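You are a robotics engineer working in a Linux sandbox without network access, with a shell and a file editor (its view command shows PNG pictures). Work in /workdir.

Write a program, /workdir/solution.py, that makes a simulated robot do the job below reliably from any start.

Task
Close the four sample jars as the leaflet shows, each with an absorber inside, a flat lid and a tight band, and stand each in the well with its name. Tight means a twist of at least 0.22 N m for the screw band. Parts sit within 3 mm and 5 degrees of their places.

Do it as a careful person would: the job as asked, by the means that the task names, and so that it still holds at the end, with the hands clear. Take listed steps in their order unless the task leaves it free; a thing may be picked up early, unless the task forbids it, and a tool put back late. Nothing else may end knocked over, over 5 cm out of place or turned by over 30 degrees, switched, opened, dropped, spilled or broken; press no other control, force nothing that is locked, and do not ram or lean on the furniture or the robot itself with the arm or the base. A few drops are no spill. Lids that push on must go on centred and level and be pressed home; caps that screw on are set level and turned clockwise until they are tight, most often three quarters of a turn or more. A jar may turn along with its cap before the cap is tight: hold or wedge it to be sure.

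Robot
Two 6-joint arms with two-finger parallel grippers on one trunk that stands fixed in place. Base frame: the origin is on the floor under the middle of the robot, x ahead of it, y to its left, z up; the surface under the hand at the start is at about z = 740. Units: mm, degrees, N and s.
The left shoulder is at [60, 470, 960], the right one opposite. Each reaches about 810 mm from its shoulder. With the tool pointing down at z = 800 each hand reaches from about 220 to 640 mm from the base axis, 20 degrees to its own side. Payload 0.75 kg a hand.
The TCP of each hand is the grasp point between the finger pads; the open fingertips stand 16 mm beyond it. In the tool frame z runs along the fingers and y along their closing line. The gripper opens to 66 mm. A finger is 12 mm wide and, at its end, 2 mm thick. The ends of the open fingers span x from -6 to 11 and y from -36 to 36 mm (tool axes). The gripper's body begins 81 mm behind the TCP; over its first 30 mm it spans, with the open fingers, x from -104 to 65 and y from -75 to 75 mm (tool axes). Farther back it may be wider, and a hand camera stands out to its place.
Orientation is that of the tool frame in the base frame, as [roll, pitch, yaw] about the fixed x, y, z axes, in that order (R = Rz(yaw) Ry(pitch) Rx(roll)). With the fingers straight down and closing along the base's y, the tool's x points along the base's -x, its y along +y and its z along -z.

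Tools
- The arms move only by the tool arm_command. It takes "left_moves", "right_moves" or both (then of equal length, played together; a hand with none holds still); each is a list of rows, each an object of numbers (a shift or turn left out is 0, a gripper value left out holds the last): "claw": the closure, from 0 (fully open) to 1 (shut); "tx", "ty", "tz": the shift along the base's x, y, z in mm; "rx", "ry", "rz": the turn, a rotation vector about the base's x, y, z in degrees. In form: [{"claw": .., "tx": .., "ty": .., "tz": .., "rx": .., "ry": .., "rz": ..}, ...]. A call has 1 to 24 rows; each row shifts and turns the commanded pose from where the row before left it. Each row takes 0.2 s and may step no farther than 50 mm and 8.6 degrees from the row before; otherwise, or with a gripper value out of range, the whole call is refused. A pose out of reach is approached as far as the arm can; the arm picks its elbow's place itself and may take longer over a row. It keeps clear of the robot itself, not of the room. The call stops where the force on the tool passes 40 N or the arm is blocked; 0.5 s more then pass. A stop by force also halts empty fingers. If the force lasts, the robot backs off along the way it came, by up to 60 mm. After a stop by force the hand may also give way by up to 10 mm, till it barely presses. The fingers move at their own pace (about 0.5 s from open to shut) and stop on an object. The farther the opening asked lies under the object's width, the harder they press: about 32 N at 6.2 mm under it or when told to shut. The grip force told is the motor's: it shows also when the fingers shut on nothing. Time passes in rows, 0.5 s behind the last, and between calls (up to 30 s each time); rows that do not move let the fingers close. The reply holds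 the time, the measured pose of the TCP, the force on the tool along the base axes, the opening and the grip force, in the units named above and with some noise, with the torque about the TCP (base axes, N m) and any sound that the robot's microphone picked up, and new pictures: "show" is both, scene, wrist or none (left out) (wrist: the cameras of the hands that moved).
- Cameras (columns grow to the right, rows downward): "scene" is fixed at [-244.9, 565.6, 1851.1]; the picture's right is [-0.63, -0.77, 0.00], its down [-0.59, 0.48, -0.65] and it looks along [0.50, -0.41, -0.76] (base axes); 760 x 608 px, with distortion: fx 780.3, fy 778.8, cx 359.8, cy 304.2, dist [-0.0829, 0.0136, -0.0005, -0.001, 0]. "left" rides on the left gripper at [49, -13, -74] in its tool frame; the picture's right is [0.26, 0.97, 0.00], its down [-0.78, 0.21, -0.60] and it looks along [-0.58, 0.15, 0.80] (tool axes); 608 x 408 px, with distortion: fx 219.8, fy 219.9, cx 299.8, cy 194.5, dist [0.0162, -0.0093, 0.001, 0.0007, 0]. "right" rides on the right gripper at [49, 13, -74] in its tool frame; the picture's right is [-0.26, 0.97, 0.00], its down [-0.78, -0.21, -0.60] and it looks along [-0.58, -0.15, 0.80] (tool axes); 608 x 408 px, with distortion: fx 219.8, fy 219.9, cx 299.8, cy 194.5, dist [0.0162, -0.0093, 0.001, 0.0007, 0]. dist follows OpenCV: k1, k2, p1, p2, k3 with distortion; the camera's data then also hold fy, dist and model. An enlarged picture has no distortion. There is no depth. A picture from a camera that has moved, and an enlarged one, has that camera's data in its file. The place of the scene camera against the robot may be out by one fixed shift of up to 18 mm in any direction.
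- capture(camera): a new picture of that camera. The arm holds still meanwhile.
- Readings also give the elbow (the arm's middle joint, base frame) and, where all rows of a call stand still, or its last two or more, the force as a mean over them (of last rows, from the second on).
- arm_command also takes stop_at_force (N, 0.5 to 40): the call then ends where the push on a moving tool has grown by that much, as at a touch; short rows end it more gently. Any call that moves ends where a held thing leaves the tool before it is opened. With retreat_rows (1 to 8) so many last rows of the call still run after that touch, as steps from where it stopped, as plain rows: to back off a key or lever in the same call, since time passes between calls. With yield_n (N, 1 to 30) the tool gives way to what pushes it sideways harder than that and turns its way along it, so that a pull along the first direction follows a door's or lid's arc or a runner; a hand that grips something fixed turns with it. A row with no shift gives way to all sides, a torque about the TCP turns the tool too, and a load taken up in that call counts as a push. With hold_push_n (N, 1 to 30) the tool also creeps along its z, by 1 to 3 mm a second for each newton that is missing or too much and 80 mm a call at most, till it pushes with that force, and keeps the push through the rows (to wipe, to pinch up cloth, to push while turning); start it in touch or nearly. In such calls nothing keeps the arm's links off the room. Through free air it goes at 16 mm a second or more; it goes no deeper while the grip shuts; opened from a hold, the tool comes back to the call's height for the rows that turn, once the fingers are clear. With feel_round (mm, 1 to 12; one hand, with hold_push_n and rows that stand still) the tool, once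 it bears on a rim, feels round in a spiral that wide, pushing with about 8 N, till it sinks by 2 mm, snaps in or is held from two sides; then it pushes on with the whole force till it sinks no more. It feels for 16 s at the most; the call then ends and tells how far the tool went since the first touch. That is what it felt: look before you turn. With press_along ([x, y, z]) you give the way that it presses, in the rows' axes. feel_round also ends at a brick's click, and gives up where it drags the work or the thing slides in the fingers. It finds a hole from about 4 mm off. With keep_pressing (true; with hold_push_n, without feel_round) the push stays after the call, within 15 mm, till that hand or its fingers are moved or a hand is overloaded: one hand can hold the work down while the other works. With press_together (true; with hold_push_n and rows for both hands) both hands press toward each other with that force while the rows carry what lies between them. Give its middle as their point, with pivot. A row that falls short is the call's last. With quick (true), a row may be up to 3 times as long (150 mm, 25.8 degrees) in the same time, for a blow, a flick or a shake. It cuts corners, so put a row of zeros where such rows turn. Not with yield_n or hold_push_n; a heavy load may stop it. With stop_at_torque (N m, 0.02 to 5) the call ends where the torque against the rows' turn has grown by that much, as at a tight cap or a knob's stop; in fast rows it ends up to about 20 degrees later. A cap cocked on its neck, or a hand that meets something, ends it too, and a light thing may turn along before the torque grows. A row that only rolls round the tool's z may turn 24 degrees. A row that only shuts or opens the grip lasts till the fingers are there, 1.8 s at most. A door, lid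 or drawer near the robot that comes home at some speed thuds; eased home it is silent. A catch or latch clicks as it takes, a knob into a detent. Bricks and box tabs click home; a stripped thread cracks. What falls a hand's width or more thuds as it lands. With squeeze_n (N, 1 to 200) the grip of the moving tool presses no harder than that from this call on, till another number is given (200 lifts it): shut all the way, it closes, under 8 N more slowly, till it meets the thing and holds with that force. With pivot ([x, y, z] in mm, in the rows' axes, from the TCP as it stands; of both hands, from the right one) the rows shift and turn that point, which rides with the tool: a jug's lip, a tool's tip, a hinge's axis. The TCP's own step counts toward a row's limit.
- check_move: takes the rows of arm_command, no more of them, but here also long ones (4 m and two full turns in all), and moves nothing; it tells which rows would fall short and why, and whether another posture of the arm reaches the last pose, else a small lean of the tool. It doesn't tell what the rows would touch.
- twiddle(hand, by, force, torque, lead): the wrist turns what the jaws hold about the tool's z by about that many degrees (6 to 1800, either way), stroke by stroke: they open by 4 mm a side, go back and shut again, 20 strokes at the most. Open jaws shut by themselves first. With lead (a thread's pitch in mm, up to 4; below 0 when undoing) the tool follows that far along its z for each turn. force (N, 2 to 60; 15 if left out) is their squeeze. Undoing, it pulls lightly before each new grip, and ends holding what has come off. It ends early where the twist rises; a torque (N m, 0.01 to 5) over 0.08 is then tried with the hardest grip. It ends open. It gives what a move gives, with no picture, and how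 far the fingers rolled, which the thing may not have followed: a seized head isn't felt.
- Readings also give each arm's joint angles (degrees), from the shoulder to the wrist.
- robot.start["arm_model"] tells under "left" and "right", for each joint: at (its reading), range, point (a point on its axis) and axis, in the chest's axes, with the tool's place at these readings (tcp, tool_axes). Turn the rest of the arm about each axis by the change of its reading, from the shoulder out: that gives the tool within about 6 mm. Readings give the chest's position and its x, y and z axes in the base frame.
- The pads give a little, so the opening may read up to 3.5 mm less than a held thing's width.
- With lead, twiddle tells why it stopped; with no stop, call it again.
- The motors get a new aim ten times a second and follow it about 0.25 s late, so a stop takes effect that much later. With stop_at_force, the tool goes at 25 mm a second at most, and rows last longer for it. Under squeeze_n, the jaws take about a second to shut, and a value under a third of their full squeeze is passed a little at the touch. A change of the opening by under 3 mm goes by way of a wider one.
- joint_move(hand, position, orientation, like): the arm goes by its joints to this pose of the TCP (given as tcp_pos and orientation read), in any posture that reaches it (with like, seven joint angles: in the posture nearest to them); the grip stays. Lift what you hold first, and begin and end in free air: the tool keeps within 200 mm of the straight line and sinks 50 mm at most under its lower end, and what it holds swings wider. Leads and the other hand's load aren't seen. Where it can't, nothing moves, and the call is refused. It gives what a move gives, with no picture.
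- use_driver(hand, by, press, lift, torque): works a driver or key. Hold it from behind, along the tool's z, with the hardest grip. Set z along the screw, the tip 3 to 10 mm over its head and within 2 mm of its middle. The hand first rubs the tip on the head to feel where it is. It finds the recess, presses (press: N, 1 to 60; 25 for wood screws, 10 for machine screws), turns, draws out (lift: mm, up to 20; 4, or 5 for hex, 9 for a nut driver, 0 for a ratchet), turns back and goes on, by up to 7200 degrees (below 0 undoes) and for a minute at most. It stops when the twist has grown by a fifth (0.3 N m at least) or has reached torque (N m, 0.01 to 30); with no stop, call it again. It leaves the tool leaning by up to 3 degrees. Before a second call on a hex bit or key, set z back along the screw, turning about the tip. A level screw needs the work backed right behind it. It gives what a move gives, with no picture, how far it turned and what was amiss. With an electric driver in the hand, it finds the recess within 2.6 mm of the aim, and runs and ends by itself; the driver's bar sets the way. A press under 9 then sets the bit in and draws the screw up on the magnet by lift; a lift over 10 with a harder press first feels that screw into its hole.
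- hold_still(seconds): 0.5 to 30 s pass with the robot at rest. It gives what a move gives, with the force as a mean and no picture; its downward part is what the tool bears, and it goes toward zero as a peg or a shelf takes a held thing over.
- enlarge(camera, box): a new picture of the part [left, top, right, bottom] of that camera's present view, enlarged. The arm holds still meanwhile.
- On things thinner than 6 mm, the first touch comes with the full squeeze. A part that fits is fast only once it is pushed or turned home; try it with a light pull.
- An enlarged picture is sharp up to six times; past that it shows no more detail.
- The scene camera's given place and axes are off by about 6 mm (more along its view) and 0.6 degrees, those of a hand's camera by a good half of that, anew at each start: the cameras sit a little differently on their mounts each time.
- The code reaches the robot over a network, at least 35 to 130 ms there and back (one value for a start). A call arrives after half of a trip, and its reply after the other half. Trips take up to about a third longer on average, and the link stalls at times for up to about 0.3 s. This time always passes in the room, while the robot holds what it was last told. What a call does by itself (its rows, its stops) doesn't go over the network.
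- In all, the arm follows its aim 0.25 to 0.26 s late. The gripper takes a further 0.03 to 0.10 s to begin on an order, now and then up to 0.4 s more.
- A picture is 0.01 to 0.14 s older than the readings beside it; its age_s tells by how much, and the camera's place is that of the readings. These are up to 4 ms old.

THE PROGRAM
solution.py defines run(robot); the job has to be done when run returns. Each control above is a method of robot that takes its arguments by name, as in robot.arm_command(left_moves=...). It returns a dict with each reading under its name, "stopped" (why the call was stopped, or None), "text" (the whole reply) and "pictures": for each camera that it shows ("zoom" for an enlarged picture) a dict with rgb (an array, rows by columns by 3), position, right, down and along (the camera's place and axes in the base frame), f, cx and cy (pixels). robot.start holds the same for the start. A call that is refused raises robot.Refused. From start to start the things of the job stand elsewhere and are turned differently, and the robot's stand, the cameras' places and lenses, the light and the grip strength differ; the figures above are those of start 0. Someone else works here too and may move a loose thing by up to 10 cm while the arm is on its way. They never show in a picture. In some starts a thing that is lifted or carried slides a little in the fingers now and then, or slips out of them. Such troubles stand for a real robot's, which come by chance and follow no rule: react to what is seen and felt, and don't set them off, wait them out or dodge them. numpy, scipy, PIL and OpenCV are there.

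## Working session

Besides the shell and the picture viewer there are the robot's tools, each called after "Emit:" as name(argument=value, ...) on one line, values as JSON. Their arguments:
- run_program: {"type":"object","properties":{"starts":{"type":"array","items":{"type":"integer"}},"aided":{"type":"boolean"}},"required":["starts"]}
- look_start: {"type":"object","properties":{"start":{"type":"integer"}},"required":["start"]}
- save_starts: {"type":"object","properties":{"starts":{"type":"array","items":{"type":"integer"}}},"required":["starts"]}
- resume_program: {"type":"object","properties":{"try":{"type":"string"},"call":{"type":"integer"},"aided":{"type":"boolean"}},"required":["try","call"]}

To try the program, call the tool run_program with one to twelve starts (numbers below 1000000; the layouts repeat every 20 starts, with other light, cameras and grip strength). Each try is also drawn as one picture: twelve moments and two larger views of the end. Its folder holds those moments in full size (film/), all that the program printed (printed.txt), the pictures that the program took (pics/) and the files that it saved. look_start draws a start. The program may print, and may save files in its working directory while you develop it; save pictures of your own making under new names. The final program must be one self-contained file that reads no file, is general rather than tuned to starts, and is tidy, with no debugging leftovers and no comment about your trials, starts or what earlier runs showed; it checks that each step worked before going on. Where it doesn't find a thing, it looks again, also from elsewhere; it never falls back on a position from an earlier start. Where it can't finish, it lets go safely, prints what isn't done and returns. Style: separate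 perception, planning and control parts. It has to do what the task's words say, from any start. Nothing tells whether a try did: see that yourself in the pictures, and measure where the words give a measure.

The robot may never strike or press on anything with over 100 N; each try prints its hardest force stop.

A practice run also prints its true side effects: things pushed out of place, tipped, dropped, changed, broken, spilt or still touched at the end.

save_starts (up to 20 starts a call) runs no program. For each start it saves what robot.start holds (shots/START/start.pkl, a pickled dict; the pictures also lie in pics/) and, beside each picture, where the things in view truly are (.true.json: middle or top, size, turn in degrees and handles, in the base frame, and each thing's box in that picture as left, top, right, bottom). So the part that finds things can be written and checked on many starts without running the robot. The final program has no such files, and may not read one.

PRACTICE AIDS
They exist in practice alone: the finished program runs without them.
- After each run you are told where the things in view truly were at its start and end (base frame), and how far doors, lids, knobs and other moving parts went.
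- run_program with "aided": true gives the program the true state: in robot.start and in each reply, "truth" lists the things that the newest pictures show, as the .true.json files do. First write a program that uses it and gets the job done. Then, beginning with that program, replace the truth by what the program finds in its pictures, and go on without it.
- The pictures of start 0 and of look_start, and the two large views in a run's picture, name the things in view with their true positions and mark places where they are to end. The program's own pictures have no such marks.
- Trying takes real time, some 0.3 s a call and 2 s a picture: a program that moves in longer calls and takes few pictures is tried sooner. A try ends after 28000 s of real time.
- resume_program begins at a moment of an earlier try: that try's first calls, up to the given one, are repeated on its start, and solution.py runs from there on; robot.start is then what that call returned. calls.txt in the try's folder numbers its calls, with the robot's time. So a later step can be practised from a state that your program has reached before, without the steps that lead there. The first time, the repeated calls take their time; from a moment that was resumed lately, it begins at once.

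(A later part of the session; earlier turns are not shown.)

```bash
cd /workdir; cat tmp/o2.sh; cat exp/dev.py; for s in 131; do grep -n "=====\|!!" runs/040_start$s/o.txt | tail -20; done
```

```text
#!/bin/bash
# o2.sh run until-pattern before after : lines round the first match, without pic/trim lines
grep -v "joints allow\|^pic\|  trim" /workdir/runs/$1/o.txt | sed -e 's/array(//g; s/np.float64//g; s/None, //g; s/  */ /g; s/\.0,/,/g; s/\.0\]/]/g; s/\.0)/)/g' | grep -m1 -B$3 -A$4 -- "$2" | cut -c1-190


# ---------------------------------------------------------------- development hooks (not in the final file)
import sys, pickle, time, traceback, inspect, io
np.set_printoptions(precision=2, suppress=True, linewidth=220)
_OUT = open('o.txt', 'w', buffering=1); _PICS = []; _T0 = time.time(); _LAST = {'n': 0}
_print = print
def log(*a): _print(*a, file=_OUT)
def print(*a):
    log('!!', *a)
    if isinstance(a[0], str) and ':' in a[0] or 'All' in str(a[0]): _print(*a)
def _where(): return '/'.join(f.function for f in inspect.stack(0)[2:9][::-1] if f.function not in ('attempt', 'w', 'work', 'run', '_run', 'look', '<module>', 'main', '_a', '_l', '<lambda>'))
def _truth(r):
    t = r.get('truth'); return [] if t is None else (t if isinstance(t, list) else t['things'])
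def _near(kind, p):
    c = [k for k in _LAST.get('truth', []) if k['name'].endswith(kind)]
    k = min(c, key=lambda k: norm(np.array(k['centre'][:2]) - p[:2]), default=None)
    return k and (k['centre'], k['yaw'], k['tilt'])
_look = Arm.look
def _l(self, target=None, half=None):
    v = _look(self, target, half); _LAST['truth'] = _truth(_LAST['reply']); pic = dict(next(iter(_LAST['reply']['pictures'].values())))
    pic['rgb'] = cv2.imencode('.jpg', np.asarray(pic['rgb']), [1, 96, cv2.IMWRITE_JPEG_SAMPLING_FACTOR, cv2.IMWRITE_JPEG_SAMPLING_FACTOR_444])[1]
    _PICS.append(dict(tag=_where(), hand=self.hand, pic=pic, camera=v.camera, tool=self.pose, width=self.width, q=self.q, truth=_LAST['truth'], target=target, held=self.held and (self.held.kind, self.held.pose, self.held.name)))
    log(f'pic {len(_PICS) - 1} t={self.reply["t"]:.0f} call={_LAST.get("n")}', _PICS[-1]['tag']); return v
Arm.look = _l
_read = Arm.read
def _r(self, reply):
    _read(self, reply)
    extra = [l for l in reply['text'].split('\n') if not l.startswith(('left_', 'right_', 'chest', 't:')) and l.strip() and 'picture' not in l and 'truth' not in l and 'camera' not in l and 'joints allow' not in l and 'so far' not in l] if _LAST['n'] > 0 else []
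    if extra: log('   text', _LAST['n'], ' | '.join(extra)[:300])
    if np.abs(self.force).max() > 34: log('   force', _LAST['n'], self.force, _where())
Arm.read = _r
def _show(t): return t and (t.kind, t.name, t.position.round(1), 'tilt', round(t.tilt, 1), 'q', round(float(t.quality), 2))
def _wrap(owner, name, after):
    f = getattr(owner, name) if owner else globals()[name]
    def w(*a, **k):
        r = f(*a, **k); after(r, *a, **k); return r
    w.__name__ = name
    setattr(owner, name, w) if owner else globals().__setitem__(name, w)
def _h(arm): return arm.held and arm.held.at(arm.pose @ arm.held.pose)
_wrap(None, 'find_near', lambda r, v, kind, p, *a, **k: log('  near', _show(r), 'TRUE', _near(kind, p)))
_wrap(None, 'find_seated', lambda r, v, kind, p, *a, **k: r and log('  seated', _show(r), 'TRUE', _near(kind, p)))
_wrap(None, 'refit', lambda r, v, t, *a, **k: log('  refit', _show(r), 'moved', r and (r.position - t.position).round(1), 'TRUE', _near(t.kind, t.position)))
_wrap(Job, 'check_hold', lambda r, s, arm, *a: log('  held', _show(_h(arm)), 'in tool', arm.held.position, 'w', arm.width))
_wrap(Scout, 'refit_holder', lambda r, s, *a: log('  holder', r and (r.position.round(1), round(azimuth(r.pose[:3, 0]), 1), r.count, round(r.support, 2)), 'TRUE', _near('holder', s.holder[:3, 3])))
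_wrap(Scout, 'calibrate', lambda r, s: log('cal', [b.errors for b in s.bodies.values()], s.holder[:3, 3]))
_wrap(Scout, 'survey', lambda r, s, *a: log('survey', *['\n    ' + str(_show(t)) for t in sorted(s.loose, key=lambda t: t.kind)]))
_wrap(Arm, 'grip', lambda r, a, w, **k: log('  grip', w, '->', r, 'at', a.pose[:3, 3], 'lean', round(angle_between(a.pose[:3, 2], -UP)), 'F', a.force, 'q', a.q.round()))
_wrap(Arm, 'trim', lambda r, a, p, g, *x, **k: log('    trim', apply(a.pose, p) - g, 'F', a.force))
_wrap(Arm, 'sink', lambda r, a, p, g, *x: log('  sink', r, apply(a.pose, p) - g))
_wrap(Arm, 'feel_round', lambda r, a, *x: log('  FEEL', a.pose[:3, 3]))
def _tr(a, kind):
    _LAST['truth'] = _truth(_LAST['reply']); r = _near(kind, a.pose[:3, 3]); return r and (r[0][2], r[1])
_wrap(Arm, 'screw', lambda r, a, *x: log('    screw', x, r, 'q5', a.q[5].round(), a.pose[:3, 3].round(1), 'F', a.force.round(), 'M', a.torque[2], 'w', a.width, _tr(a, 'band'), _tr(a, 'jar')))
_let_go = Job.let_go
def _lg(self, arm):
    h = _h(arm); _LAST['truth'] = _truth(_LAST['reply']); under = {'lid': 'jar', 'band': 'lid'}.get(h.kind)
    a, b = _near(h.kind, h.position), under and _near(under, h.position)
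    log('  RELEASE', arm.hand, h.kind, h.position.round(2).tolist(), 'tilt', round(h.tilt, 1), 'TRUE', a, b, a and b and (np.array(a[0]) - b[0]).tolist())
    if _PICS: _PICS[-1]['release'] = dict(tool=arm.pose, held=h.pose, kind=h.kind, truth=_LAST['truth'], holder=self.scout.holder)
    _let_go(self, arm)
Job.let_go = _lg
_attempt = Job.attempt
class _Proxy:
    def __init__(s, r): s._r = r; s.start = r.start; s.Refused = r.Refused
    def __getattr__(s, name):
        def call(**k):
            _LAST['n'] += 1; _LAST['reply'] = getattr(s._r, name)(**k); return _LAST['reply']
        return call
_run = run
def run(robot):
    try: _run(_Proxy(robot))
    except Exception: log(traceback.format_exc()); _print('CRASH', traceback.format_exc()[-400:])
    finally: pickle.dump(_PICS, open('pics.pkl', 'wb')); log('end real', round(time.time() - _T0), 'cpu', round(time.process_time()), 'calls', _LAST.get('n'), 'pics', len(_PICS))
_wrap(None, 'fit_thing', lambda r, v, g, *a: sys._getframe(2).f_code.co_name == 'lay_on' and log('  hoverlid', _show(r), 'moved', (r.position - g.position).round(2)))
def _a(self, step, *a, **k):
    log('=====', step.__name__, [x for x in a if isinstance(x, str)], 'call', _LAST.get('n'), 'real', round(time.time() - _T0), 'cpu', round(time.process_time()))
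    return _attempt(self, step, *a, **k)
Job.attempt = _a
import zlib
def _flat(o):
    if isinstance(o, (Job, Scout, Arm, Body, Chain, Thing, Table)) or isinstance(o, View):
        return ('@', type(o).__name__, {k: _flat(v) for k, v in vars(o).items() if k not in ('robot', 'reply', 'xy', 'colours', 'steepness', 'bodies', 'rgb', 'log', 'free')})
    if type(o) is dict: return {k: _flat(v) for k, v in o.items()}
    if type(o) is list: return [_flat(v) for v in o]
    return o
def _unflat(o):
    if type(o) is tuple and len(o) == 3 and isinstance(o[0], str) and o[0] == '@':
        x = Table() if o[1] == 'Table' else object.__new__(globals()[o[1]]); vars(x).update({k: _unflat(v) for k, v in o[2].items()}); return x
    if type(o) is dict: return {k: _unflat(v) for k, v in o.items()}
    if type(o) is list: return [_unflat(v) for v in o]
    return o
def _load(path, robot):
    job = _unflat(pickle.loads(zlib.decompress(open(path, 'rb').read()))); s = job.scout
    s.bodies = {h: a.body for h, a in s.arms.items()}
    for a in s.arms.values():
        a.robot, a.chain = robot, a.body.chain
        if robot: a.read(robot.start)
    return job
_a2 = Job.attempt
def _a(self, step, *a, **k):
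    try: open(f'state_{_LAST["n"]}.z', 'wb').write(zlib.compress(pickle.dumps(_flat(self)), 1))
    except Exception: log(traceback.format_exc())
    return _a2(self, step, *a, **k)
Job.attempt = _a
_settle = Arm.settle
def _s(self):
    f = sys._getframe(1).f_locals; e = apply(self.pose, f['point']) - apply(f['T'], f['point']) - f['back']
    log('    slid to', (f['T'][:3, :3].T @ e).round(1), _where().split('/')[-2:]); _settle(self)
Arm.settle = _s
_nudge = Job.nudge
def _n(self, arm, name, thing):
    _LAST['truth'] = _truth(_LAST['reply']); b = _near(thing.kind, thing.position), _near('jar', thing.position)
    r = _nudge(self, arm, name, thing); _LAST['truth'] = _truth(_LAST['reply'])
    log('  NUDGE', r, _show(thing), 'off', (thing.position - self.scout.seat(name, thing.kind)).round(1), 'TRUE', b, '->', _near(thing.kind, thing.position), _near('jar', thing.position)); return r
Job.nudge = _n
492:===== square_lid ['beet'] call 616 real 839 cpu 57
513:===== square_lid ['spinach'] call 642 real 864 cpu 58
534:===== <lambda> [] call 666 real 890 cpu 59
537:===== add_band ['beet'] call 669 real 895 cpu 59
577:===== add_band ['pumpkin'] call 730 real 965 cpu 62
615:===== add_band ['spinach'] call 768 real 1007 cpu 65
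652:===== add_band ['tomato'] call 813 real 1059 cpu 68
689:===== <lambda> [] call 858 real 1111 cpu 70
692:===== tighten ['pumpkin'] call 861 real 1115 cpu 70
723:===== tighten ['tomato'] call 919 real 1190 cpu 71
764:!! Setback: the fingers missed the band.
777:!! Setback: the tomato jar is not ready for its band.
790:!! Setback: the tomato jar is not ready for its band.
803:!! Setback: the tomato jar is not ready for its band.
805:===== tighten ['beet'] call 1033 real 1387 cpu 102
868:===== tighten ['spinach'] call 1152 real 1563 cpu 103
907:===== return_holder [] call 1219 real 1678 cpu 104
913:===== rest ['left'] call 1231 real 1696 cpu 105
914:===== rest ['right'] call 1232 real 1698 cpu 105
915:!! Not done: the tomato jar is not tight.
```

```bash
cd /workdir; cat src/e_control.py
```

```text
# ========================================================================= control

# How far the aim must lead each joint to turn it down (row 0) or up (row 1) against friction and
# sag, with the wrist 500 mm out, and what each further mm adds.
LEAD = np.array([[-0.13, -2.62, -0.8, -0.15, -0.08, -0.2], [0.13, -0.2, -0.28, 0.15, 0.28, 0.27]])
LEAD_GROWTH = np.array([[0, -0.0043, -0.0004, 0, 0, 0], [0, -0.0013, -0.002, 0, 0, 0]])


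class Setback(Exception):
    """Something went wrong that another try may mend."""


class Arm:
    """One arm. Poses given to it and told by it are true poses in the base frame."""

    def __init__(self, robot, hand, body):
        self.robot, self.hand, self.body, self.chain = robot, hand, body, body.chain
        self.bias, self.way = np.zeros(6), np.zeros(6, int)
        self.read(robot.start)
        self.aim, self.aim_known = self.read_pose, False
        self.held = None  # the thing between the fingers, in the tool frame
        self.opening = OPEN  # how far the fingers were last opened

    def read(self, reply):
        self.read_pose = pose(reply[self.hand + "_tcp_pos"], from_rpy(reply[self.hand + "_orientation"]))
        self.q = self.chain.inverse(self.read_pose)
        self.width = reply[self.hand + "_width"]
        self.force = np.array(reply[self.hand + "_ft_force"])
        self.torque = np.array(reply[self.hand + "_ft_torque"])
        self.reply = reply

    def call(self, control, **arguments):
        try:
            return getattr(self.robot, control)(**arguments)
        except self.robot.Refused as refusal:
            raise Setback(f"{control} was refused: {refusal}") from None

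    @property
    def pose(self):
        return self.body.tool(self.q)

    def leads(self, q):
        wrist = apply(self.chain.forward(q), self.chain.wrist_in_tool) - self.chain.shoulder
        return LEAD + LEAD_GROWTH * (norm(wrist[:2]) - 500) + self.bias

    def reset_aim(self):
        """Set the robot's commanded pose outright, which rows alone only shift. In free air only."""
        self.aim = self.chain.forward(self.q + self.leads(self.q).mean(0))
        self.read(self.call("joint_move", hand=self.hand, position=self.aim[:3, 3].tolist(),
                            orientation=to_rpy(self.aim[:3, :3]).tolist(), like=np.insert(self.q, 2, 0).tolist()))
        self.aim_known = True

    def send(self, aims, width=None, rest=0, **options):
        """Play a list of aims (poses as read), then rest rows."""
        rows, last = [], self.aim
        for aim in aims:
            shift, turn = aim[:3, 3] - last[:3, 3], rotvec(aim[:3, :3] @ last[:3, :3].T)
            parts = int(max(norm(shift) / 48, norm(turn) / 8.4)) + 1
            step = np.r_[shift, turn] / parts
            rows += [dict(zip(("tx", "ty", "tz", "rx", "ry", "rz"), step.tolist())) for _ in range(parts)]
            last = aim
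        rows += [{"tz": 0.0} for _ in range(rest)]
        if width is not None:
            rows[0]["claw"] = float(np.clip(1 - width / OPEN, 0, 1))
        for first in range(0, len(rows), 24):
            self.read(self.call("arm_command", **{self.hand + "_moves": rows[first:first + 24]}, **options))
            if self.reply["stopped"]:
                self.aim, self.aim_known = self.read_pose, False
                raise Setback(f"the {self.hand} arm stopped: {self.reply['stopped']}")
            self.aim_known &= "out of reach" not in self.reply["text"]
        self.aim = last

    def follow(self, path, learn=True):
        """Take the joints along path, the aim leading each by its friction."""
        path = np.vstack([self.q, path])
        aims, stands = [], self.q.copy()
        for k in range(1, len(path)):
            ahead = path[min(k + 1, len(path) - 1)] - stands
            moves = np.abs(ahead) > 0.04
            self.way = np.where(moves, np.sign(ahead), self.way).astype(int)
            stands = np.where(moves, path[k], stands)
            down, up = self.leads(path[k])
            aims.append(self.chain.forward(path[k] + (up + down) / 2 + self.way * (up - down) / 2))
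        self.send(aims, rest=1)
        if learn:
            self.bias += 0.25 * np.clip(path[-1] - self.q, -0.5, 0.5)

    @staticmethod
    def eased(rows):
        """Fractions of the way for each row, slow at both ends."""
        speeds = np.minimum(1.0, np.minimum(np.arange(1, rows + 3), np.arange(rows + 2, 0, -1)) / 3.0)
        return np.cumsum(speeds) / speeds.sum()

    def move(self, target, step=35.0):
        """Go to target through free air by the joints, about step mm a row."""
        if not self.aim_known:
            self.reset_aim()
        goal = self.body.joints(target)
        rows = max(norm(target[:3, 3] - self.pose[:3, 3]) / step, np.abs(goal - self.q).max() / 7.0)
        self.follow([self.q + f * (goal - self.q) for f in self.eased(int(rows) + 1)])

    def slide(self, target, step=8.0, learn=True):
        """Go to target in a straight line, about step mm a row. learn: nothing is touched on the way."""
        now = self.pose
        shift, turn = target[:3, 3] - now[:3, 3], rotvec(target[:3, :3] @ now[:3, :3].T)
        fractions = self.eased(int(max(norm(shift) / step, norm(turn) / 5.0)) + 1)
        self.follow([self.body.joints(pose(now[:3, 3] + f * shift, rot(f * turn) @ now[:3, :3])) for f in fractions], learn)

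    def rise(self, height):
        """Draw the hand straight up from whatever it is at."""
        if self.aim_known:
            self.slide(drawn_in(self.body, shifted(self.pose, height * UP), 598.0), learn=False)
        else:
            self.send([shifted(self.aim, height * UP * k / 8) for k in range(1, 9)], rest=1)
            self.reset_aim()

    def travel(self, goal, relief):
        """Go to goal over everything on the table."""
        solid = np.vstack([hand_points(self.width)] + ([self.held.hull()] if self.held else []))
        route = plan_route(self.body, relief, self.pose, goal, solid)
        if not self.aim_known:
            self.reset_aim()
        if norm((route[0] - self.pose)[:3, 3]) > 4:
            self.slide(route[0], step=20.0)
        for T in route[1:]:
            self.move(T)
        if route[-1] is not goal:
            self.slide(goal, step=15.0)

    def creep(self, change):
        """Add change to the joints' aims in rows so short that the arm does not shake."""
        down, up = self.leads(self.q)
        way = np.where(change != 0, np.sign(change), self.way).astype(int)
        start = self.chain.inverse(self.aim)
        change = change + 0.4 * (way - self.way) * (up - down)
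        rows = int(norm(self.chain.forward(start + change)[:3, 3] - self.aim[:3, 3]) / 0.5) + 1
        self.way = way
        self.send([self.chain.forward(start + change * k / rows) for k in range(1, rows + 1)])

    def slopes(self, point):
        """How far a point of the tool moves for a degree of each joint."""
        return np.transpose([apply(self.body.tool(self.q + turn), point) for turn in np.eye(6) * 0.01]
                            - apply(self.pose, point)) / 0.01

    def settle(self):
        """Take the lead off the shoulder, so that friction holds it while other joints move."""
        if self.way[1]:
            self.send([self.chain.forward(self.chain.inverse(self.aim) - [0, 0.8 * self.way[1], 0, 0, 0, 0])])
            self.way[1] = 0

    def trim(self, point, goal, within=0.5, tries=6, tall=np.inf):
        """Bring a point of the tool to within mm of goal across and tall mm in height, without the shoulder."""
        allowed = abs(goal[2] - apply(self.pose, point)[2]) + 4.0  # so as not to press on and on
        for _ in range(tries):
            error = goal - apply(self.pose, point)
            joints = [0, 2, 4] if abs(error[2]) > tall and allowed > 0 else [0, 4]
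            if norm(error[:2]) < within and len(joints) == 2:
                break
            slopes, change = self.slopes(point)[:len(joints), joints], np.zeros(6)
            turns = np.linalg.solve(slopes.T @ slopes + 0.3 * np.eye(len(joints)), slopes.T @ error[:len(joints)])
            change[joints] = 0.85 * turns * (np.abs(turns) * np.linalg.norm(slopes, axis=0) > 0.5 * within)
            allowed -= 0.85 * abs(error[2]) * (len(joints) == 3)
            self.creep(change)

    def approach(self, T, point=(0, 0, 0), within=0.8, tall=0.8, back=4 * UP):
        """Come to T from a little way back, with a point of the tool as exactly placed as asked."""
        self.slide(shifted(T, back), step=4.0, learn=False)
        self.settle()
        self.trim(np.asarray(point, float), apply(T, point), within, 9, tall)

    def place(self, T, point):
        """Bring a point of the tool to where it is at T, in a new run-up if it has come to rest beside that."""
        for _ in range(3):
            self.approach(T, point, 0.4, 1.5)
            if norm((apply(T, point) - apply(self.pose, point))[:2]) < 1.5:
                return
            self.rise(7.0)

    def sink(self, point, goal, within=0.45, back=UP):
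        """Let a point of the tool down to goal in short steps, keeping it in line. False if it is held up."""
        def height():
            return (apply(self.pose, point)[2] - goal[2]) / back[2]

        lag = 0.0
        while lag < 5:
            before = height()
            if before < 0.5:
                return True
            self.trim(point, goal + before * back, within, tries=3)
            step = min(before + 0.3, 2.0)
            change = self.body.joints(shifted(self.pose, -step * back)) - self.q
            self.creep(change * (np.abs(change) > 0.02))
            lag = max(0.0, lag + step - before + height())
        return False

    def straddle(self, T, top, back=UP):
        """Come down to T with the open fingers round a thing that leaves them little room; top is its height there."""
        entry = (top + 2.0 - apply(T, hand_points(self.width))[:, 2].min()) * back
        self.approach(shifted(T, entry), within=1.0, tall=2.0, back=2 * back)
        if not self.sink(np.zeros(3), T[:3, 3], 0.9, back):
            raise Setback("the fingers have come down on something")
        self.trim(np.zeros(3), T[:3, 3], 1.0, 4, 1.2)

    def feel_round(self, width):
        """Press down and feel in a spiral for the way in."""
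        self.read(self.call("arm_command", **{self.hand + "_moves": [{"tz": 0.0}] * 4}, hold_push_n=6,
                            feel_round=width, press_along=(-UP).tolist()))
        self.aim, self.aim_known = self.read_pose, False

    def screw(self, angle, step, push, torque):
        """Bear down with push and turn the last joint clockwise, step degrees a row. True if it meets that torque."""
        row = dict(zip(("rx", "ry", "rz"), (step * self.aim[:3, 2]).tolist()))
        top, self.aim_known = self.pose[2, 3], False
        for rows in range(int(angle / step), 0, -18):
            self.read(self.call("arm_command", **{self.hand + "_moves": [row] * min(rows, 18)},
                                hold_push_n=push, stop_at_torque=torque))
            self.aim, slid = self.read_pose, top - self.pose[2, 3]
            if self.reply["stopped"] or slid > 12:
                break
        return "torque grew" in (self.reply["stopped"] or "") and slid < 25

    def grip(self, width, **options):
        self.opening = width or self.opening
        self.send([], width=width, rest=1, **options)
        return self.width

    def look(self, target=None, half=None):
        """A picture from the hand's camera, with the fingers marked; with half, enlarged to so many mm round target."""
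        lens, camera = self.body.lens, self.body.camera(self.q)
        if half is None:
            reply = self.call("capture", camera=self.hand)
        else:
            local = apply(inv(camera), target)
            size = np.minimum(half * lens.focal[0] / max(local[2], 30.0) * lens.size / lens.size[1], lens.size / 2 - 1)
            middle = np.clip(lens.project(local), size, lens.size - 1 - size)
            reply = self.call("enlarge", camera=self.hand, box=np.r_[middle - size, middle + size].astype(int).tolist())
        picture = next(iter(reply["pictures"].values()))
        view = View(picture, self.body.camera(self.q) @ inv(self.read_pose @ self.body.stated_mount) @ stated_camera(picture))
        for hull in finger_hulls(self.width):
            view.hide(apply(self.pose, hull), 1.0)
        return view

    def past_load(self, view):
        """The picture just taken, with what the hand holds marked as hiding the rest."""
        if self.held:
            hide_thing(view, self.held.at(self.pose @ self.held.pose))
        return view
```

```bash
cd /workdir; cat src/f_scout.py; cat src/c_calibration.py
```

```text
# ============================================================================= job

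HAND_FOR = {"jar": "left", "sachet": "left", "lid": "right", "band": "right"}
UNDER = {"sachet": "jar", "lid": "jar", "band": "lid"}
SURVEY = {"left": [(310, 90), (600, 110), (600, 410), (440, 410), (290, 410)],
          "right": [(290, -290), (440, -110), (600, -290), (440, -340)]}


def need(option, trouble):
    """The choice of a (cost, choice) pair, if there is a usable one."""
    if not np.isfinite(option[0]):
        raise Setback(trouble)
    return option[1]


class Scout:
    """Knows where things are, and takes the hands' cameras to look."""

    def __init__(self, robot):
        self.arms = {hand: Arm(robot, hand, Body(robot.start, hand)) for hand in HANDS}
        self.bodies = {hand: arm.body for hand, arm in self.arms.items()}
        self.table, self.holder = Table(), None
        self.loose, self.stacks = [], {name: {} for name in WELLS}
        self.active = None

    @property
    def clock(self):
        return max(arm.reply["t"] for arm in self.arms.values())

    def relief(self, leave_out=(), holder=True):
        """The heights of all, bar the things that stand at these points."""
        things = self.loose + [thing for stack in self.stacks.values() for thing in stack.values()]
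        things = [thing for thing in things if all(thing.apart(point) > 10 for point in leave_out)]
        return Relief(self.table, self.holder if holder else None, things)

    def use(self, hand):
        """That arm, with the other one out of its way."""
        if self.active not in (None, hand):
            self.rest(self.active)
        self.active = hand
        return self.arms[hand]

    def rest(self, hand):
        arm = self.arms[hand]
        arm.travel(pose(arm.chain.shoulder * [0, 1, 0] + [330, 0, 1000], tool_axes(0)), self.relief())

    def look(self, arm, target, half=None, distance=180.0, lean=0.0, turn=0.0):
        relief, heading = self.relief(), bearing(arm.body, target) + turn
        T = need(plan_view(arm.body, relief, target, distance, lean, heading, arm.held), "no place to look from")
        arm.travel(T, relief)
        return arm.past_load(arm.look(target, half))

    def calibrate(self):
        calibration = Calibration(self.bodies)
        for hand, arm in self.arms.items():
            self.rest(hand)
            for turn in range(0, 100, 25):
                view = arm.look(apply(arm.pose, [0, 0, TIP_Z]), 45.0)
                view.free[:] = 1
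                tips = find_fingertips(view, arm.pose, arm.width)
                if tips is not None:
                    calibration.add_fingertips(hand, view, tips)
                    break
                arm.move(arm.pose @ pose((0, 0, 10), rot_z(25)))
        calibration.solve()
        near, yaws = self.search_holder(4.0).position, range(0, 360, 6)
        for hand in HANDS:
            arm, tilt = self.use(hand), 4.0
            for T in calibration_views(arm.body, np.r_[near[:2], HOLDER_Z], 6):
                arm.travel(T, self.relief())
                view = arm.look()
                fit = find_holder(view, near, 20 * tilt, yaws, tilt) or find_holder(view, near, 130.0, tilt=4.0)
                if fit:
                    calibration.add_holder(hand, arm.q, view, fit, norm((fit.position - near)[:2]) > 10 * tilt)
                    calibration.solve()
                    self.holder, tilt = calibration.holder(), 2.0
                    near, yaws = self.holder[:3, 3], calibration.places[-1][2] + np.array([-8, 0, 8])
            if sum(sighting[0] == hand for sighting in calibration.sightings) < 4:
                raise Setback(f"the {hand} camera saw too little of the holder")

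    def search_holder(self, tilt):
        arm = self.use("left")
        for x, y in ((480, 70), (400, 70), (540, 0), (540, 170)):
            target = np.array([x, y, HOLDER_Z])
            fit = find_holder(self.look(arm, target, distance=340.0), target, 140.0, tilt=tilt)
            if fit:
                return fit
        raise Setback("the holder is not to be seen")

    def refit_holder(self, view, radius):
        """Bring the holder's place up to date from a picture that should show it within radius."""
        tops = [max(stack.values(), key=lambda thing: thing.top) for stack in self.stacks.values() if stack]
        fit = refit_loaded(view, self.holder, tops, radius)
        if fit:
            self.set_holder(pose(fit.position, rot_z(azimuth(fit.pose[:3, 0]))))
        return fit

    def glance(self, arm):
        """Bring the holder's place up to date from where the hand is."""
        return self.refit_holder(arm.past_load(arm.look()), 10.0)

    def set_holder(self, holder):
        for stack in self.stacks.values():
            stack.update({kind: thing.at(holder @ inv(self.holder) @ thing.pose) for kind, thing in stack.items()})
        self.holder = holder

    def look_at_holder(self, arm):
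        for turn, radius in ((0, 40.0), (40, 70.0), (-40, 120.0)):
            view = self.look(arm, self.holder[:3, 3], distance=210 + radius, turn=turn)
            if self.refit_holder(view, radius):
                return view
        raise Setback("the holder is not where it was")

    def look_in(self, arm, name, lean, turn=0.0):
        return self.look(arm, well(self.holder, name) + 34 * UP, 55.0, 170.0, lean, turn)

    def examine(self, arm, name, kinds):
        """What tops a well, as this hand sees it: a thing of the first of these kinds that is there, or None."""
        stack = self.stacks[name]
        for turn in (0, 45, -45):
            view = self.look_in(arm, name, 15 if "band" in kinds else 0, turn)
            self.glance(arm)
            for rank, kind in enumerate(kinds):
                thing = find_seated(view, kind, well(self.holder, name), name)
                if thing:
                    self.stacks[name] = {under: stack[under] for under in stack if under not in kinds[:rank]} | {kind: thing}
                    return thing
            if turn == 0:
                self.look_at_holder(arm)

    def seat(self, name, kind):
        """Where a thing of this kind belongs, going by what it comes to lie on."""
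        under = self.stacks[name].get(UNDER.get(kind))
        mouth = well(self.holder, name)
        return np.r_[(under.position if under else mouth)[:2], mouth[2] + SEATED.get(kind, 0.0)]

    def sits_well(self, name, thing, kind, tilt=2.8):
        """Whether what tops a well is of this kind and lies at its height, level within tilt."""
        return bool(thing and thing.kind == kind and thing.tilt < tilt and thing.position[2] < self.seat(name, kind)[2] + 3)

    def note(self, thing, sure):
        """Enter a loose thing in the list, in place of an earlier or worse sighting of it."""
        same = [old for old in self.loose if old.kind == thing.kind and old.name == thing.name
                and (thing.name or old.apart(thing.position) < 25)]
        if sure or all(old.quality < thing.quality or old.apart(thing.position) > 35 for old in same):
            self.loose = [old for old in self.loose if old not in same] + [thing]

    def may_be(self, thing):
        """Whether a loose thing can be what and where it seems to be."""
        jars = [jar for jar in self.loose if jar.kind == "jar" and thing.kind != "jar"]
        others = jars + [old for old in self.loose if thing.kind == "sachet" and old.kind != "sachet"]
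        others += [old for old in self.loose if (thing.kind, old.kind) == ("lid", "band") and old.quality > thing.quality - 0.1]
        others += [jar for stack in self.stacks.values() for jar in stack.values()]
        cell = self.table.cells(thing.position)
        return (self.table.heights[cell] < BOARD_Z + 15 and all(old.apart(thing.position) > 40 for old in others)
                and not self.table.hull(holder_corners(self.holder))[cell]
                and not (thing.kind == "jar" and self.stacks[thing.name])
                and (thing.kind != "sachet" or self.table.boards[cell]))

    def take_in(self, view, radius=300.0):
        """Note all loose things that a wide picture shows."""
        x, y = view.camera[:2, 3] + (40, 0)
        found = spot_jars(view, np.array([x, y, 781.0]), radius)
        found += find_bands(view, np.array([x, y, 762.0]), radius)
        found += find_lids(view, np.array([x, y, 768.3]), radius, STANDING["lid"][:1])
        found += [mark.at(shifted(mark.pose, 8 * UP)) for mark in spot_sachets(view, np.array([x, y, 760.0]), radius)]
        for thing in found:
            if self.may_be(thing):
                self.note(thing, False)

    def survey(self, hands=HANDS, shift=(0, 0)):
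        views = []
        for hand in hands:
            arm = self.use(hand)
            for point in SURVEY[hand]:
                target, side = np.r_[np.add(point, shift), 750.0], np.sign(arm.chain.shoulder[1])
                views.append(self.look(arm, target, distance=340.0, turn=-15 * side - bearing(arm.body, target)))
        if not self.table.boards.any():
            for view in views:
                self.table.add(view)
            self.table.read(self.holder)
        for view in views:
            self.take_in(view)

    def known(self, kind, name=None):
        return [thing for thing in self.loose if thing.kind == kind and thing.name == name]

    def inspect(self, arm, thing):
        """A close look at a loose thing. If it is not there, the neighbourhood is looked over instead."""
        lean = {"jar": 0, "lid": 0, "band": 15, "sachet": 20}[thing.kind]
        facing = wrap(azimuth(-thing.pose[:3, 0]) - bearing(arm.body, thing.position)) if thing.kind == "sachet" else 0
        seen = None
        for turn in (0, 30):
            view = self.look(arm, thing.position, 60.0, lean=lean, turn=facing + turn)
            seen = best_of(filter(None, [seen, find_near(view, thing.kind, thing.position, 30.0, thing.name)]))
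            if seen and seen.quality >= 0.8:
                break
        self.loose = [old for old in self.loose if old is not thing]
        if seen:
            self.note(seen, True)
        else:
            self.take_in(self.look(arm, thing.position, distance=320.0))
            self.loose = [old for old in self.loose if old.kind != thing.kind or old.apart(thing.position) > 20]
        return seen


# ===================================================================== calibration


class Body:
    """An arm as it truly is: its chain, the offsets of its joint readings, and its camera's mount."""

    SPREAD = np.r_[1.5, 1.0, 1.0, 4.0, 1.5, 4.0, [4.0] * 3, [0.3] * 3]

    def __init__(self, start, hand):
        self.chain = Chain(start, hand)
        self.lens = View(start["pictures"][hand], np.eye(4))
        tool = pose(start[hand + "_tcp_pos"], from_rpy(start[hand + "_orientation"]))
        self.stated_mount = inv(tool) @ stated_camera(start["pictures"][hand])
        self.set(np.zeros(12))

    def set(self, errors):
        self.errors, self.offsets = errors, errors[:6]
        self.mount = pose(self.stated_mount[:3, 3] + errors[6:9], rot(errors[9:]) @ self.stated_mount[:3, :3])

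    def tool(self, q):
        return self.chain.forward(q + self.offsets)

    def camera(self, q):
        return self.tool(q) @ self.mount

    def joints(self, T):
        return self.chain.inverse(T) - self.offsets


class Calibration:
    """Fits both bodies, and the holder's place, to sightings of the holder and of the fingertips."""

    def __init__(self, bodies):
        self.bodies = bodies
        self.sightings, self.fingertips, self.places = [], [], []

    def holder(self, place=-1):
        x, y, yaw = self.places[place]
        return pose((x, y, HOLDER_Z), rot_z(yaw))

    def add_fingertips(self, hand, view, tips):
        self.fingertips.append((hand, view.local(tips)))

    def add_holder(self, hand, q, view, fit, moved):
        """moved: the holder does not stand where it stood at the sighting before."""
        if moved or not self.places:
            self.places.append(np.r_[fit.position[:2], azimuth(fit.pose[:3, 0])])
        floor = np.diag([0.3] * 3 + [0.08] * 3) ** 2
        whiten = np.linalg.cholesky(np.linalg.inv(np.linalg.inv(fit.information + 1e-4 * np.eye(6)) + floor)).T
        self.sightings.append((hand, q, inv(view.camera) @ fit.pose, whiten, len(self.places) - 1))

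    def residuals(self, x):
        for k, hand in enumerate(HANDS):
            self.bodies[hand].set(x[12 * k:12 * k + 12])
        self.places = list(x[24:].reshape(-1, 3))
        parts = [x[:24] / np.tile(Body.SPREAD, 2)]
        for hand, tips in self.fingertips:
            parts.append((apply(self.bodies[hand].mount, tips) - [0, 0, TIP_Z]) / [0.25, 0.2, 0.4])
        for hand, q, relative, whiten, place in self.sightings:
            seen, holder = self.bodies[hand].camera(q) @ relative, self.holder(place)
            parts.append(whiten @ np.r_[seen[:3, 3] - holder[:3, 3], rotvec(seen[:3, :3] @ holder[:3, :3].T)])
        return np.concatenate(parts)

    def solve(self):
        """Fit all; gives each holder sighting's misfit in units of its expected error."""
        x = np.concatenate([self.bodies[hand].errors for hand in HANDS] + self.places)
        x = least_squares(self.residuals, x, loss="soft_l1", f_scale=2.0, x_scale="jac", max_nfev=25).x
        misfit = self.residuals(x)[24 + 3 * len(self.fingertips):]
        return np.sqrt((misfit.reshape(-1, 6) ** 2).mean(1))
```

```bash
cd /workdir; cat > tmp/o3.sh <<'EOF'
#!/bin/bash
# o3.sh run from to
sed -n "$2,$3p" /workdir/runs/$1/o.txt | grep -v "joints allow" | sed -e 's/array(//g; s/np.float64//g; s/None, //g; s/  */ /g; s/\.0,/,/g; s/\.0\]/]/g; s/\.0)/)/g' | cut -c1-200
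EOF
chmod +x tmp/o3.sh; tmp/o3.sh 040_start131 723 792
```

```text
===== tighten ['tomato'] call 919 real 1190 cpu 71
pic 187 t=1535 call=922 tighten/cover/topmost/examine/look_in
pic 188 t=1535 call=923 tighten/cover/topmost/examine/glance
 holder ([376.4, 68.7, 766.2]), 110.1, 142, (0.66)) TRUE ([381, 71, 753], 110, 0)
 seated ('band', [342.9, 9.2, 819.3]), 'tilt', 7.9, 'q', 0.99) TRUE ([347, 11, 812], -12, 8)
 grip 66.0 -> 66.0 at [337.58 20.49 885.13] lean 15 F [ 8. -13.2 -4.5] q [59. 30. 83. -1. 52. -3.]
pic 189 t=1540 call=927 tighten/cover/_n/nudge
 refit ('band', [342.4, 9.3, 819.6]), 'tilt', 8.1, 'q', 0.98) moved [-0.5 0.1 0.4] TRUE ([347, 11, 812], -12, 8)
 slid to [0.6 0.6 2.2] ['straddle', 'approach']
 trim [-0.5 0.68 -0.25] F [ 3.3 -5.3 0.8]
 trim [-0.5 0.68 0. ] F [ 3.3 -5.3 0.8]
 trim [ 0.35 0.12 -1.82] F [-3.9 7.1 3.3]
 trim [ 0.66 -0.48 0. ] F [-1.7 4.9 3.1]
 trim [-0.03 -0.77 -1.29] F [-3. 6. 2.4]
 trim [-0.13 -0.18 0. ] F [-6.3 10.6 3. ]
 trim [ 0.08 -0.78 -1.08] F [-3.6 5.8 1.6]
 trim [-0.42 -0.38 0. ] F [-6.1 10.6 2.9]
 trim [-0.11 -0.78 0. ] F [ 1.9 -0.2 4.7]
 sink True [ 0.11 -1.17 0.49]
 trim [ 0.48 -0.39 -1.08] F [ 5.7 -6.3 3.8]
 trim [ 0.18 -0.31 -1.33] F [-3.1 6.4 2.5]
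 grip 60.5 -> 62.1 at [341.42 5.99 822.92] lean 0 F [-9.2 15. 0.4] q [59. 47. 62. -2. 70. 46.]
 grip 66.0 -> 64.6 at [341.52 6. 822.91] lean 0 F [-3.6 7.9 1.4] q [59. 47. 62. -2. 70. 46.]
 NUDGE True ('band', [342.9, 9.2, 819.3]), 'tilt', 7.9, 'q', 0.99) off [0.4 1. 3.1] TRUE (([347, 11, 812], -12, 8), ([347, 9, 779], -89, 0)) -> ([347, 9, 809], -12, 0) ([347, 9, 779], -89, 0)
pic 190 t=1584 call=953 tighten/cover/topmost/examine/look_in
pic 191 t=1584 call=954 tighten/cover/topmost/examine/glance
 holder None TRUE ([381, 71, 753], 110, 0)
 seated ('band', [343.3, 7.3, 816.1]), 'tilt', 0.2, 'q', 0.98) TRUE ([347, 9, 809], -12, 0)
 grip 66.0 -> 64.6 at [341.24 20.26 886.04] lean 15 F [ 10.9 -16.7 -1.8] q [58. 30. 82. -1. 52. -3.]
pic 192 t=1592 call=958 tighten
 refit ('band', [341. , 6.5, 816.6]), 'tilt', 0.3, 'q', 0.98) moved [-2.3 -0.8 0.4] TRUE ([347, 9, 809], -12, 0)
 slid to [ 0.3 -1.5 -1.9] ['tighten', 'approach']
 trim [-0.43 0.78 -3.63] F [ 7.5 -13.2 -0.6]
 grip 0.0 -> 57.8 at [340.96 7.58 819.72] lean 0 F [-1.7 2.6 0.5] q [ 59. 47. 64. -1. 68. 133.]
 screw (280, 8, 11, 0.15) False q5 -146.0 [343.4 6.8 811.8] F [-2. 4. 13.] M 0.04 w 57.8 (806, 70) (779, -104)
 grip 66.0 -> 65.7 at [343.38 6.51 804.18] lean 1 F [ 2.7 -3.3 3.2] q [ 59. 48. 65. -1. 66. -147.]
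pic 193 t=1641 call=980 tighten
 refit ('band', [343. , 6.1, 813.5]), 'tilt', 0.3, 'q', 0.99) moved [ 2. -0.4 -3. ] TRUE ([349, 9, 806], 70, 0)
 slid to [ 1.4 0.6 -4.7] ['tighten', 'approach']
 trim [ 0.31 -1.58 7.03] F [ 8.8 -10.6 12.7]
 grip 0.0 -> 28.2 at [341.84 2.97 830.36] lean 3 F [ 3.6 -5.2 14.4] q [ 59. 45. 65. -2. 66. 132.]
!! Setback: the fingers missed the band.
 grip 66.0 -> 66.1 at [340.44 4.57 824.99] lean 2 F [ 4.2 -3.8 9.3] q [ 59. 45. 65. -2. 66. 132.]
pic 194 t=1679 call=996 tighten/cover/topmost/examine/look_in
pic 195 t=1679 call=997 tighten/cover/topmost/examine/glance
 holder None TRUE ([381, 71, 753], 110, 0)
pic 196 t=1684 call=999 tighten/cover/topmost/examine/look_at_holder
 holder ([376.4, 68.8, 766.2]), 110.2, 276, (0.76)) TRUE ([381, 71, 753], 110, 0)
pic 197 t=1686 call=1001 tighten/cover/topmost/examine/look_in
pic 198 t=1686 call=1002 tighten/cover/topmost/examine/glance
 holder ([375.8, 68.6, 766. ]), 110.2, 173, (0.66)) TRUE ([381, 71, 753], 110, 0)
pic 199 t=1694 call=1004 tighten/cover/topmost/examine/look_in
pic 200 t=1694 call=1005 tighten/cover/topmost/examine/glance
 holder None TRUE ([381, 71, 753], 110, 0)
!! Setback: the tomato jar is not ready for its band.
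 grip 66.0 -> 66.1 at [347.98 17.21 884.76] lean 15 F [-10. 12.9 -0.4] q [ 54. 35. 74. 11. 62. -58.]
pic 201 t=1703 call=1009 tighten/cover/topmost/examine/look_in
pic 202 t=1703 call=1010 tighten/cover/topmost/examine/glance
 holder None TRUE ([381, 71, 753], 110, 0)
pic 203 t=1708 call=1012 tighten/cover/topmost/examine/look_at_holder
 holder ([376.1, 68.6, 766.3]), 110.1, 279, (0.76)) TRUE ([381, 71, 753], 110, 0)
pic 204 t=1711 call=1014 tighten/cover/topmost/examine/look_in
pic 205 t=1711 call=1015 tighten/cover/topmost/examine/glance
 holder ([375.8, 68.5, 765.9]), 110.3, 171, (0.66)) TRUE ([381, 71, 753], 110, 0)
pic 206 t=1719 call=1017 tighten/cover/topmost/examine/look_in
pic 207 t=1719 call=1018 tighten/cover/topmost/examine/glance
 holder None TRUE ([381, 71, 753], 110, 0)
!! Setback: the tomato jar is not ready for its band.
 grip 66.0 -> 66.1 at [347.2 18.11 883.86] lean 15 F [-4.8 6.2 0.7] q [ 54. 34. 75. 11. 61. -58.]
pic 208 t=1729 call=1022 tighten/cover/topmost/examine/look_in
```

```bash
cd /workdir; for s in 122 134 123 124 137; do echo == $s; grep -n "=====\|!!" runs/040_start$s/o.txt | grep -B2 -A1 "!!" | cut -c1-120; done
```

```text
== 122
694:===== <lambda> [] call 806 real 1019 cpu 79
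697:===== tighten ['pumpkin'] call 809 real 1023 cpu 79
715:!! Setback: the fingers missed the band.
726:!! Setback: the holder is not where it was.
740:!! Setback: the pumpkin jar is not ready for its band.
753:!! Setback: the pumpkin jar is not ready for its band.
755:===== tighten ['tomato'] call 883 real 1192 cpu 108
--
892:===== rest ['left'] call 1126 real 1533 cpu 124
893:===== rest ['right'] call 1127 real 1535 cpu 124
894:!! Not done: the pumpkin jar is not tight.
== 134
18:===== survey [] call 34 real 73 cpu 8
95:===== fetch_holder [] call 55 real 211 cpu 33
116:!! Setback: the band is no longer where it was.
150:===== <lambda> [] call 119 real 295 cpu 41
--
783:===== tighten ['tomato'] call 1009 real 1264 cpu 79
822:===== tighten ['pumpkin'] call 1084 real 1377 cpu 80
919:!! Setback: the pumpkin jar is not ready for its band.
926:!! Setback: the left arm stopped: stopped in row 18 (left hand): the force on the tool passed its limit at 43 N (the
945:!! Setback: the pumpkin jar is not ready for its band.
958:!! Setback: the pumpkin jar is not ready for its band.
971:!! Setback: the pumpkin jar is not ready for its band.
973:===== return_holder [] call 1262 real 1634 cpu 124
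985:===== rest ['left'] call 1285 real 1681 cpu 135
986:===== rest ['right'] call 1286 real 1685 cpu 135
987:!! Not done: the pumpkin jar is not tight.
== 123
811:===== <lambda> [] call 963 real 1246 cpu 92
814:===== tighten ['beet'] call 966 real 1250 cpu 93
832:!! Setback: the fingers missed the band.
844:!! Setback: the fingers missed the band.
856:!! Setback: the fingers missed the band.
881:===== tighten ['spinach'] call 1087 real 1518 cpu 94
--
992:===== rest ['left'] call 1295 real 1841 cpu 100
993:===== rest ['right'] call 1296 real 1844 cpu 100
994:!! All four jars are closed and stand in their wells.
== 124
586:===== add_band ['pumpkin'] call 713 real 932 cpu 66
621:===== add_band ['spinach'] call 761 real 982 cpu 68
645:!! Setback: the spinach jar is not ready for its band.
690:===== add_band ['beet'] call 837 real 1065 cpu 74
--
889:===== rest ['left'] call 1179 real 1520 cpu 83
890:===== rest ['right'] call 1180 real 1522 cpu 83
891:!! All four jars are closed and stand in their wells.
== 137
155:===== <lambda> [] call 140 real 312 cpu 40
158:===== stand_jar ['spinach'] call 142 real 314 cpu 40
264:!! Setback: the left arm stopped: stopped in row 6 (left hand): the force on the tool passed its limit at 40 N (the 
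310:===== stand_jar ['beet'] call 299 real 531 cpu 61
--
1129:===== rest ['left'] call 1486 real 2040 cpu 128
1130:===== rest ['right'] call 1487 real 2043 cpu 128
1131:!! All four jars are closed and stand in their wells.
```

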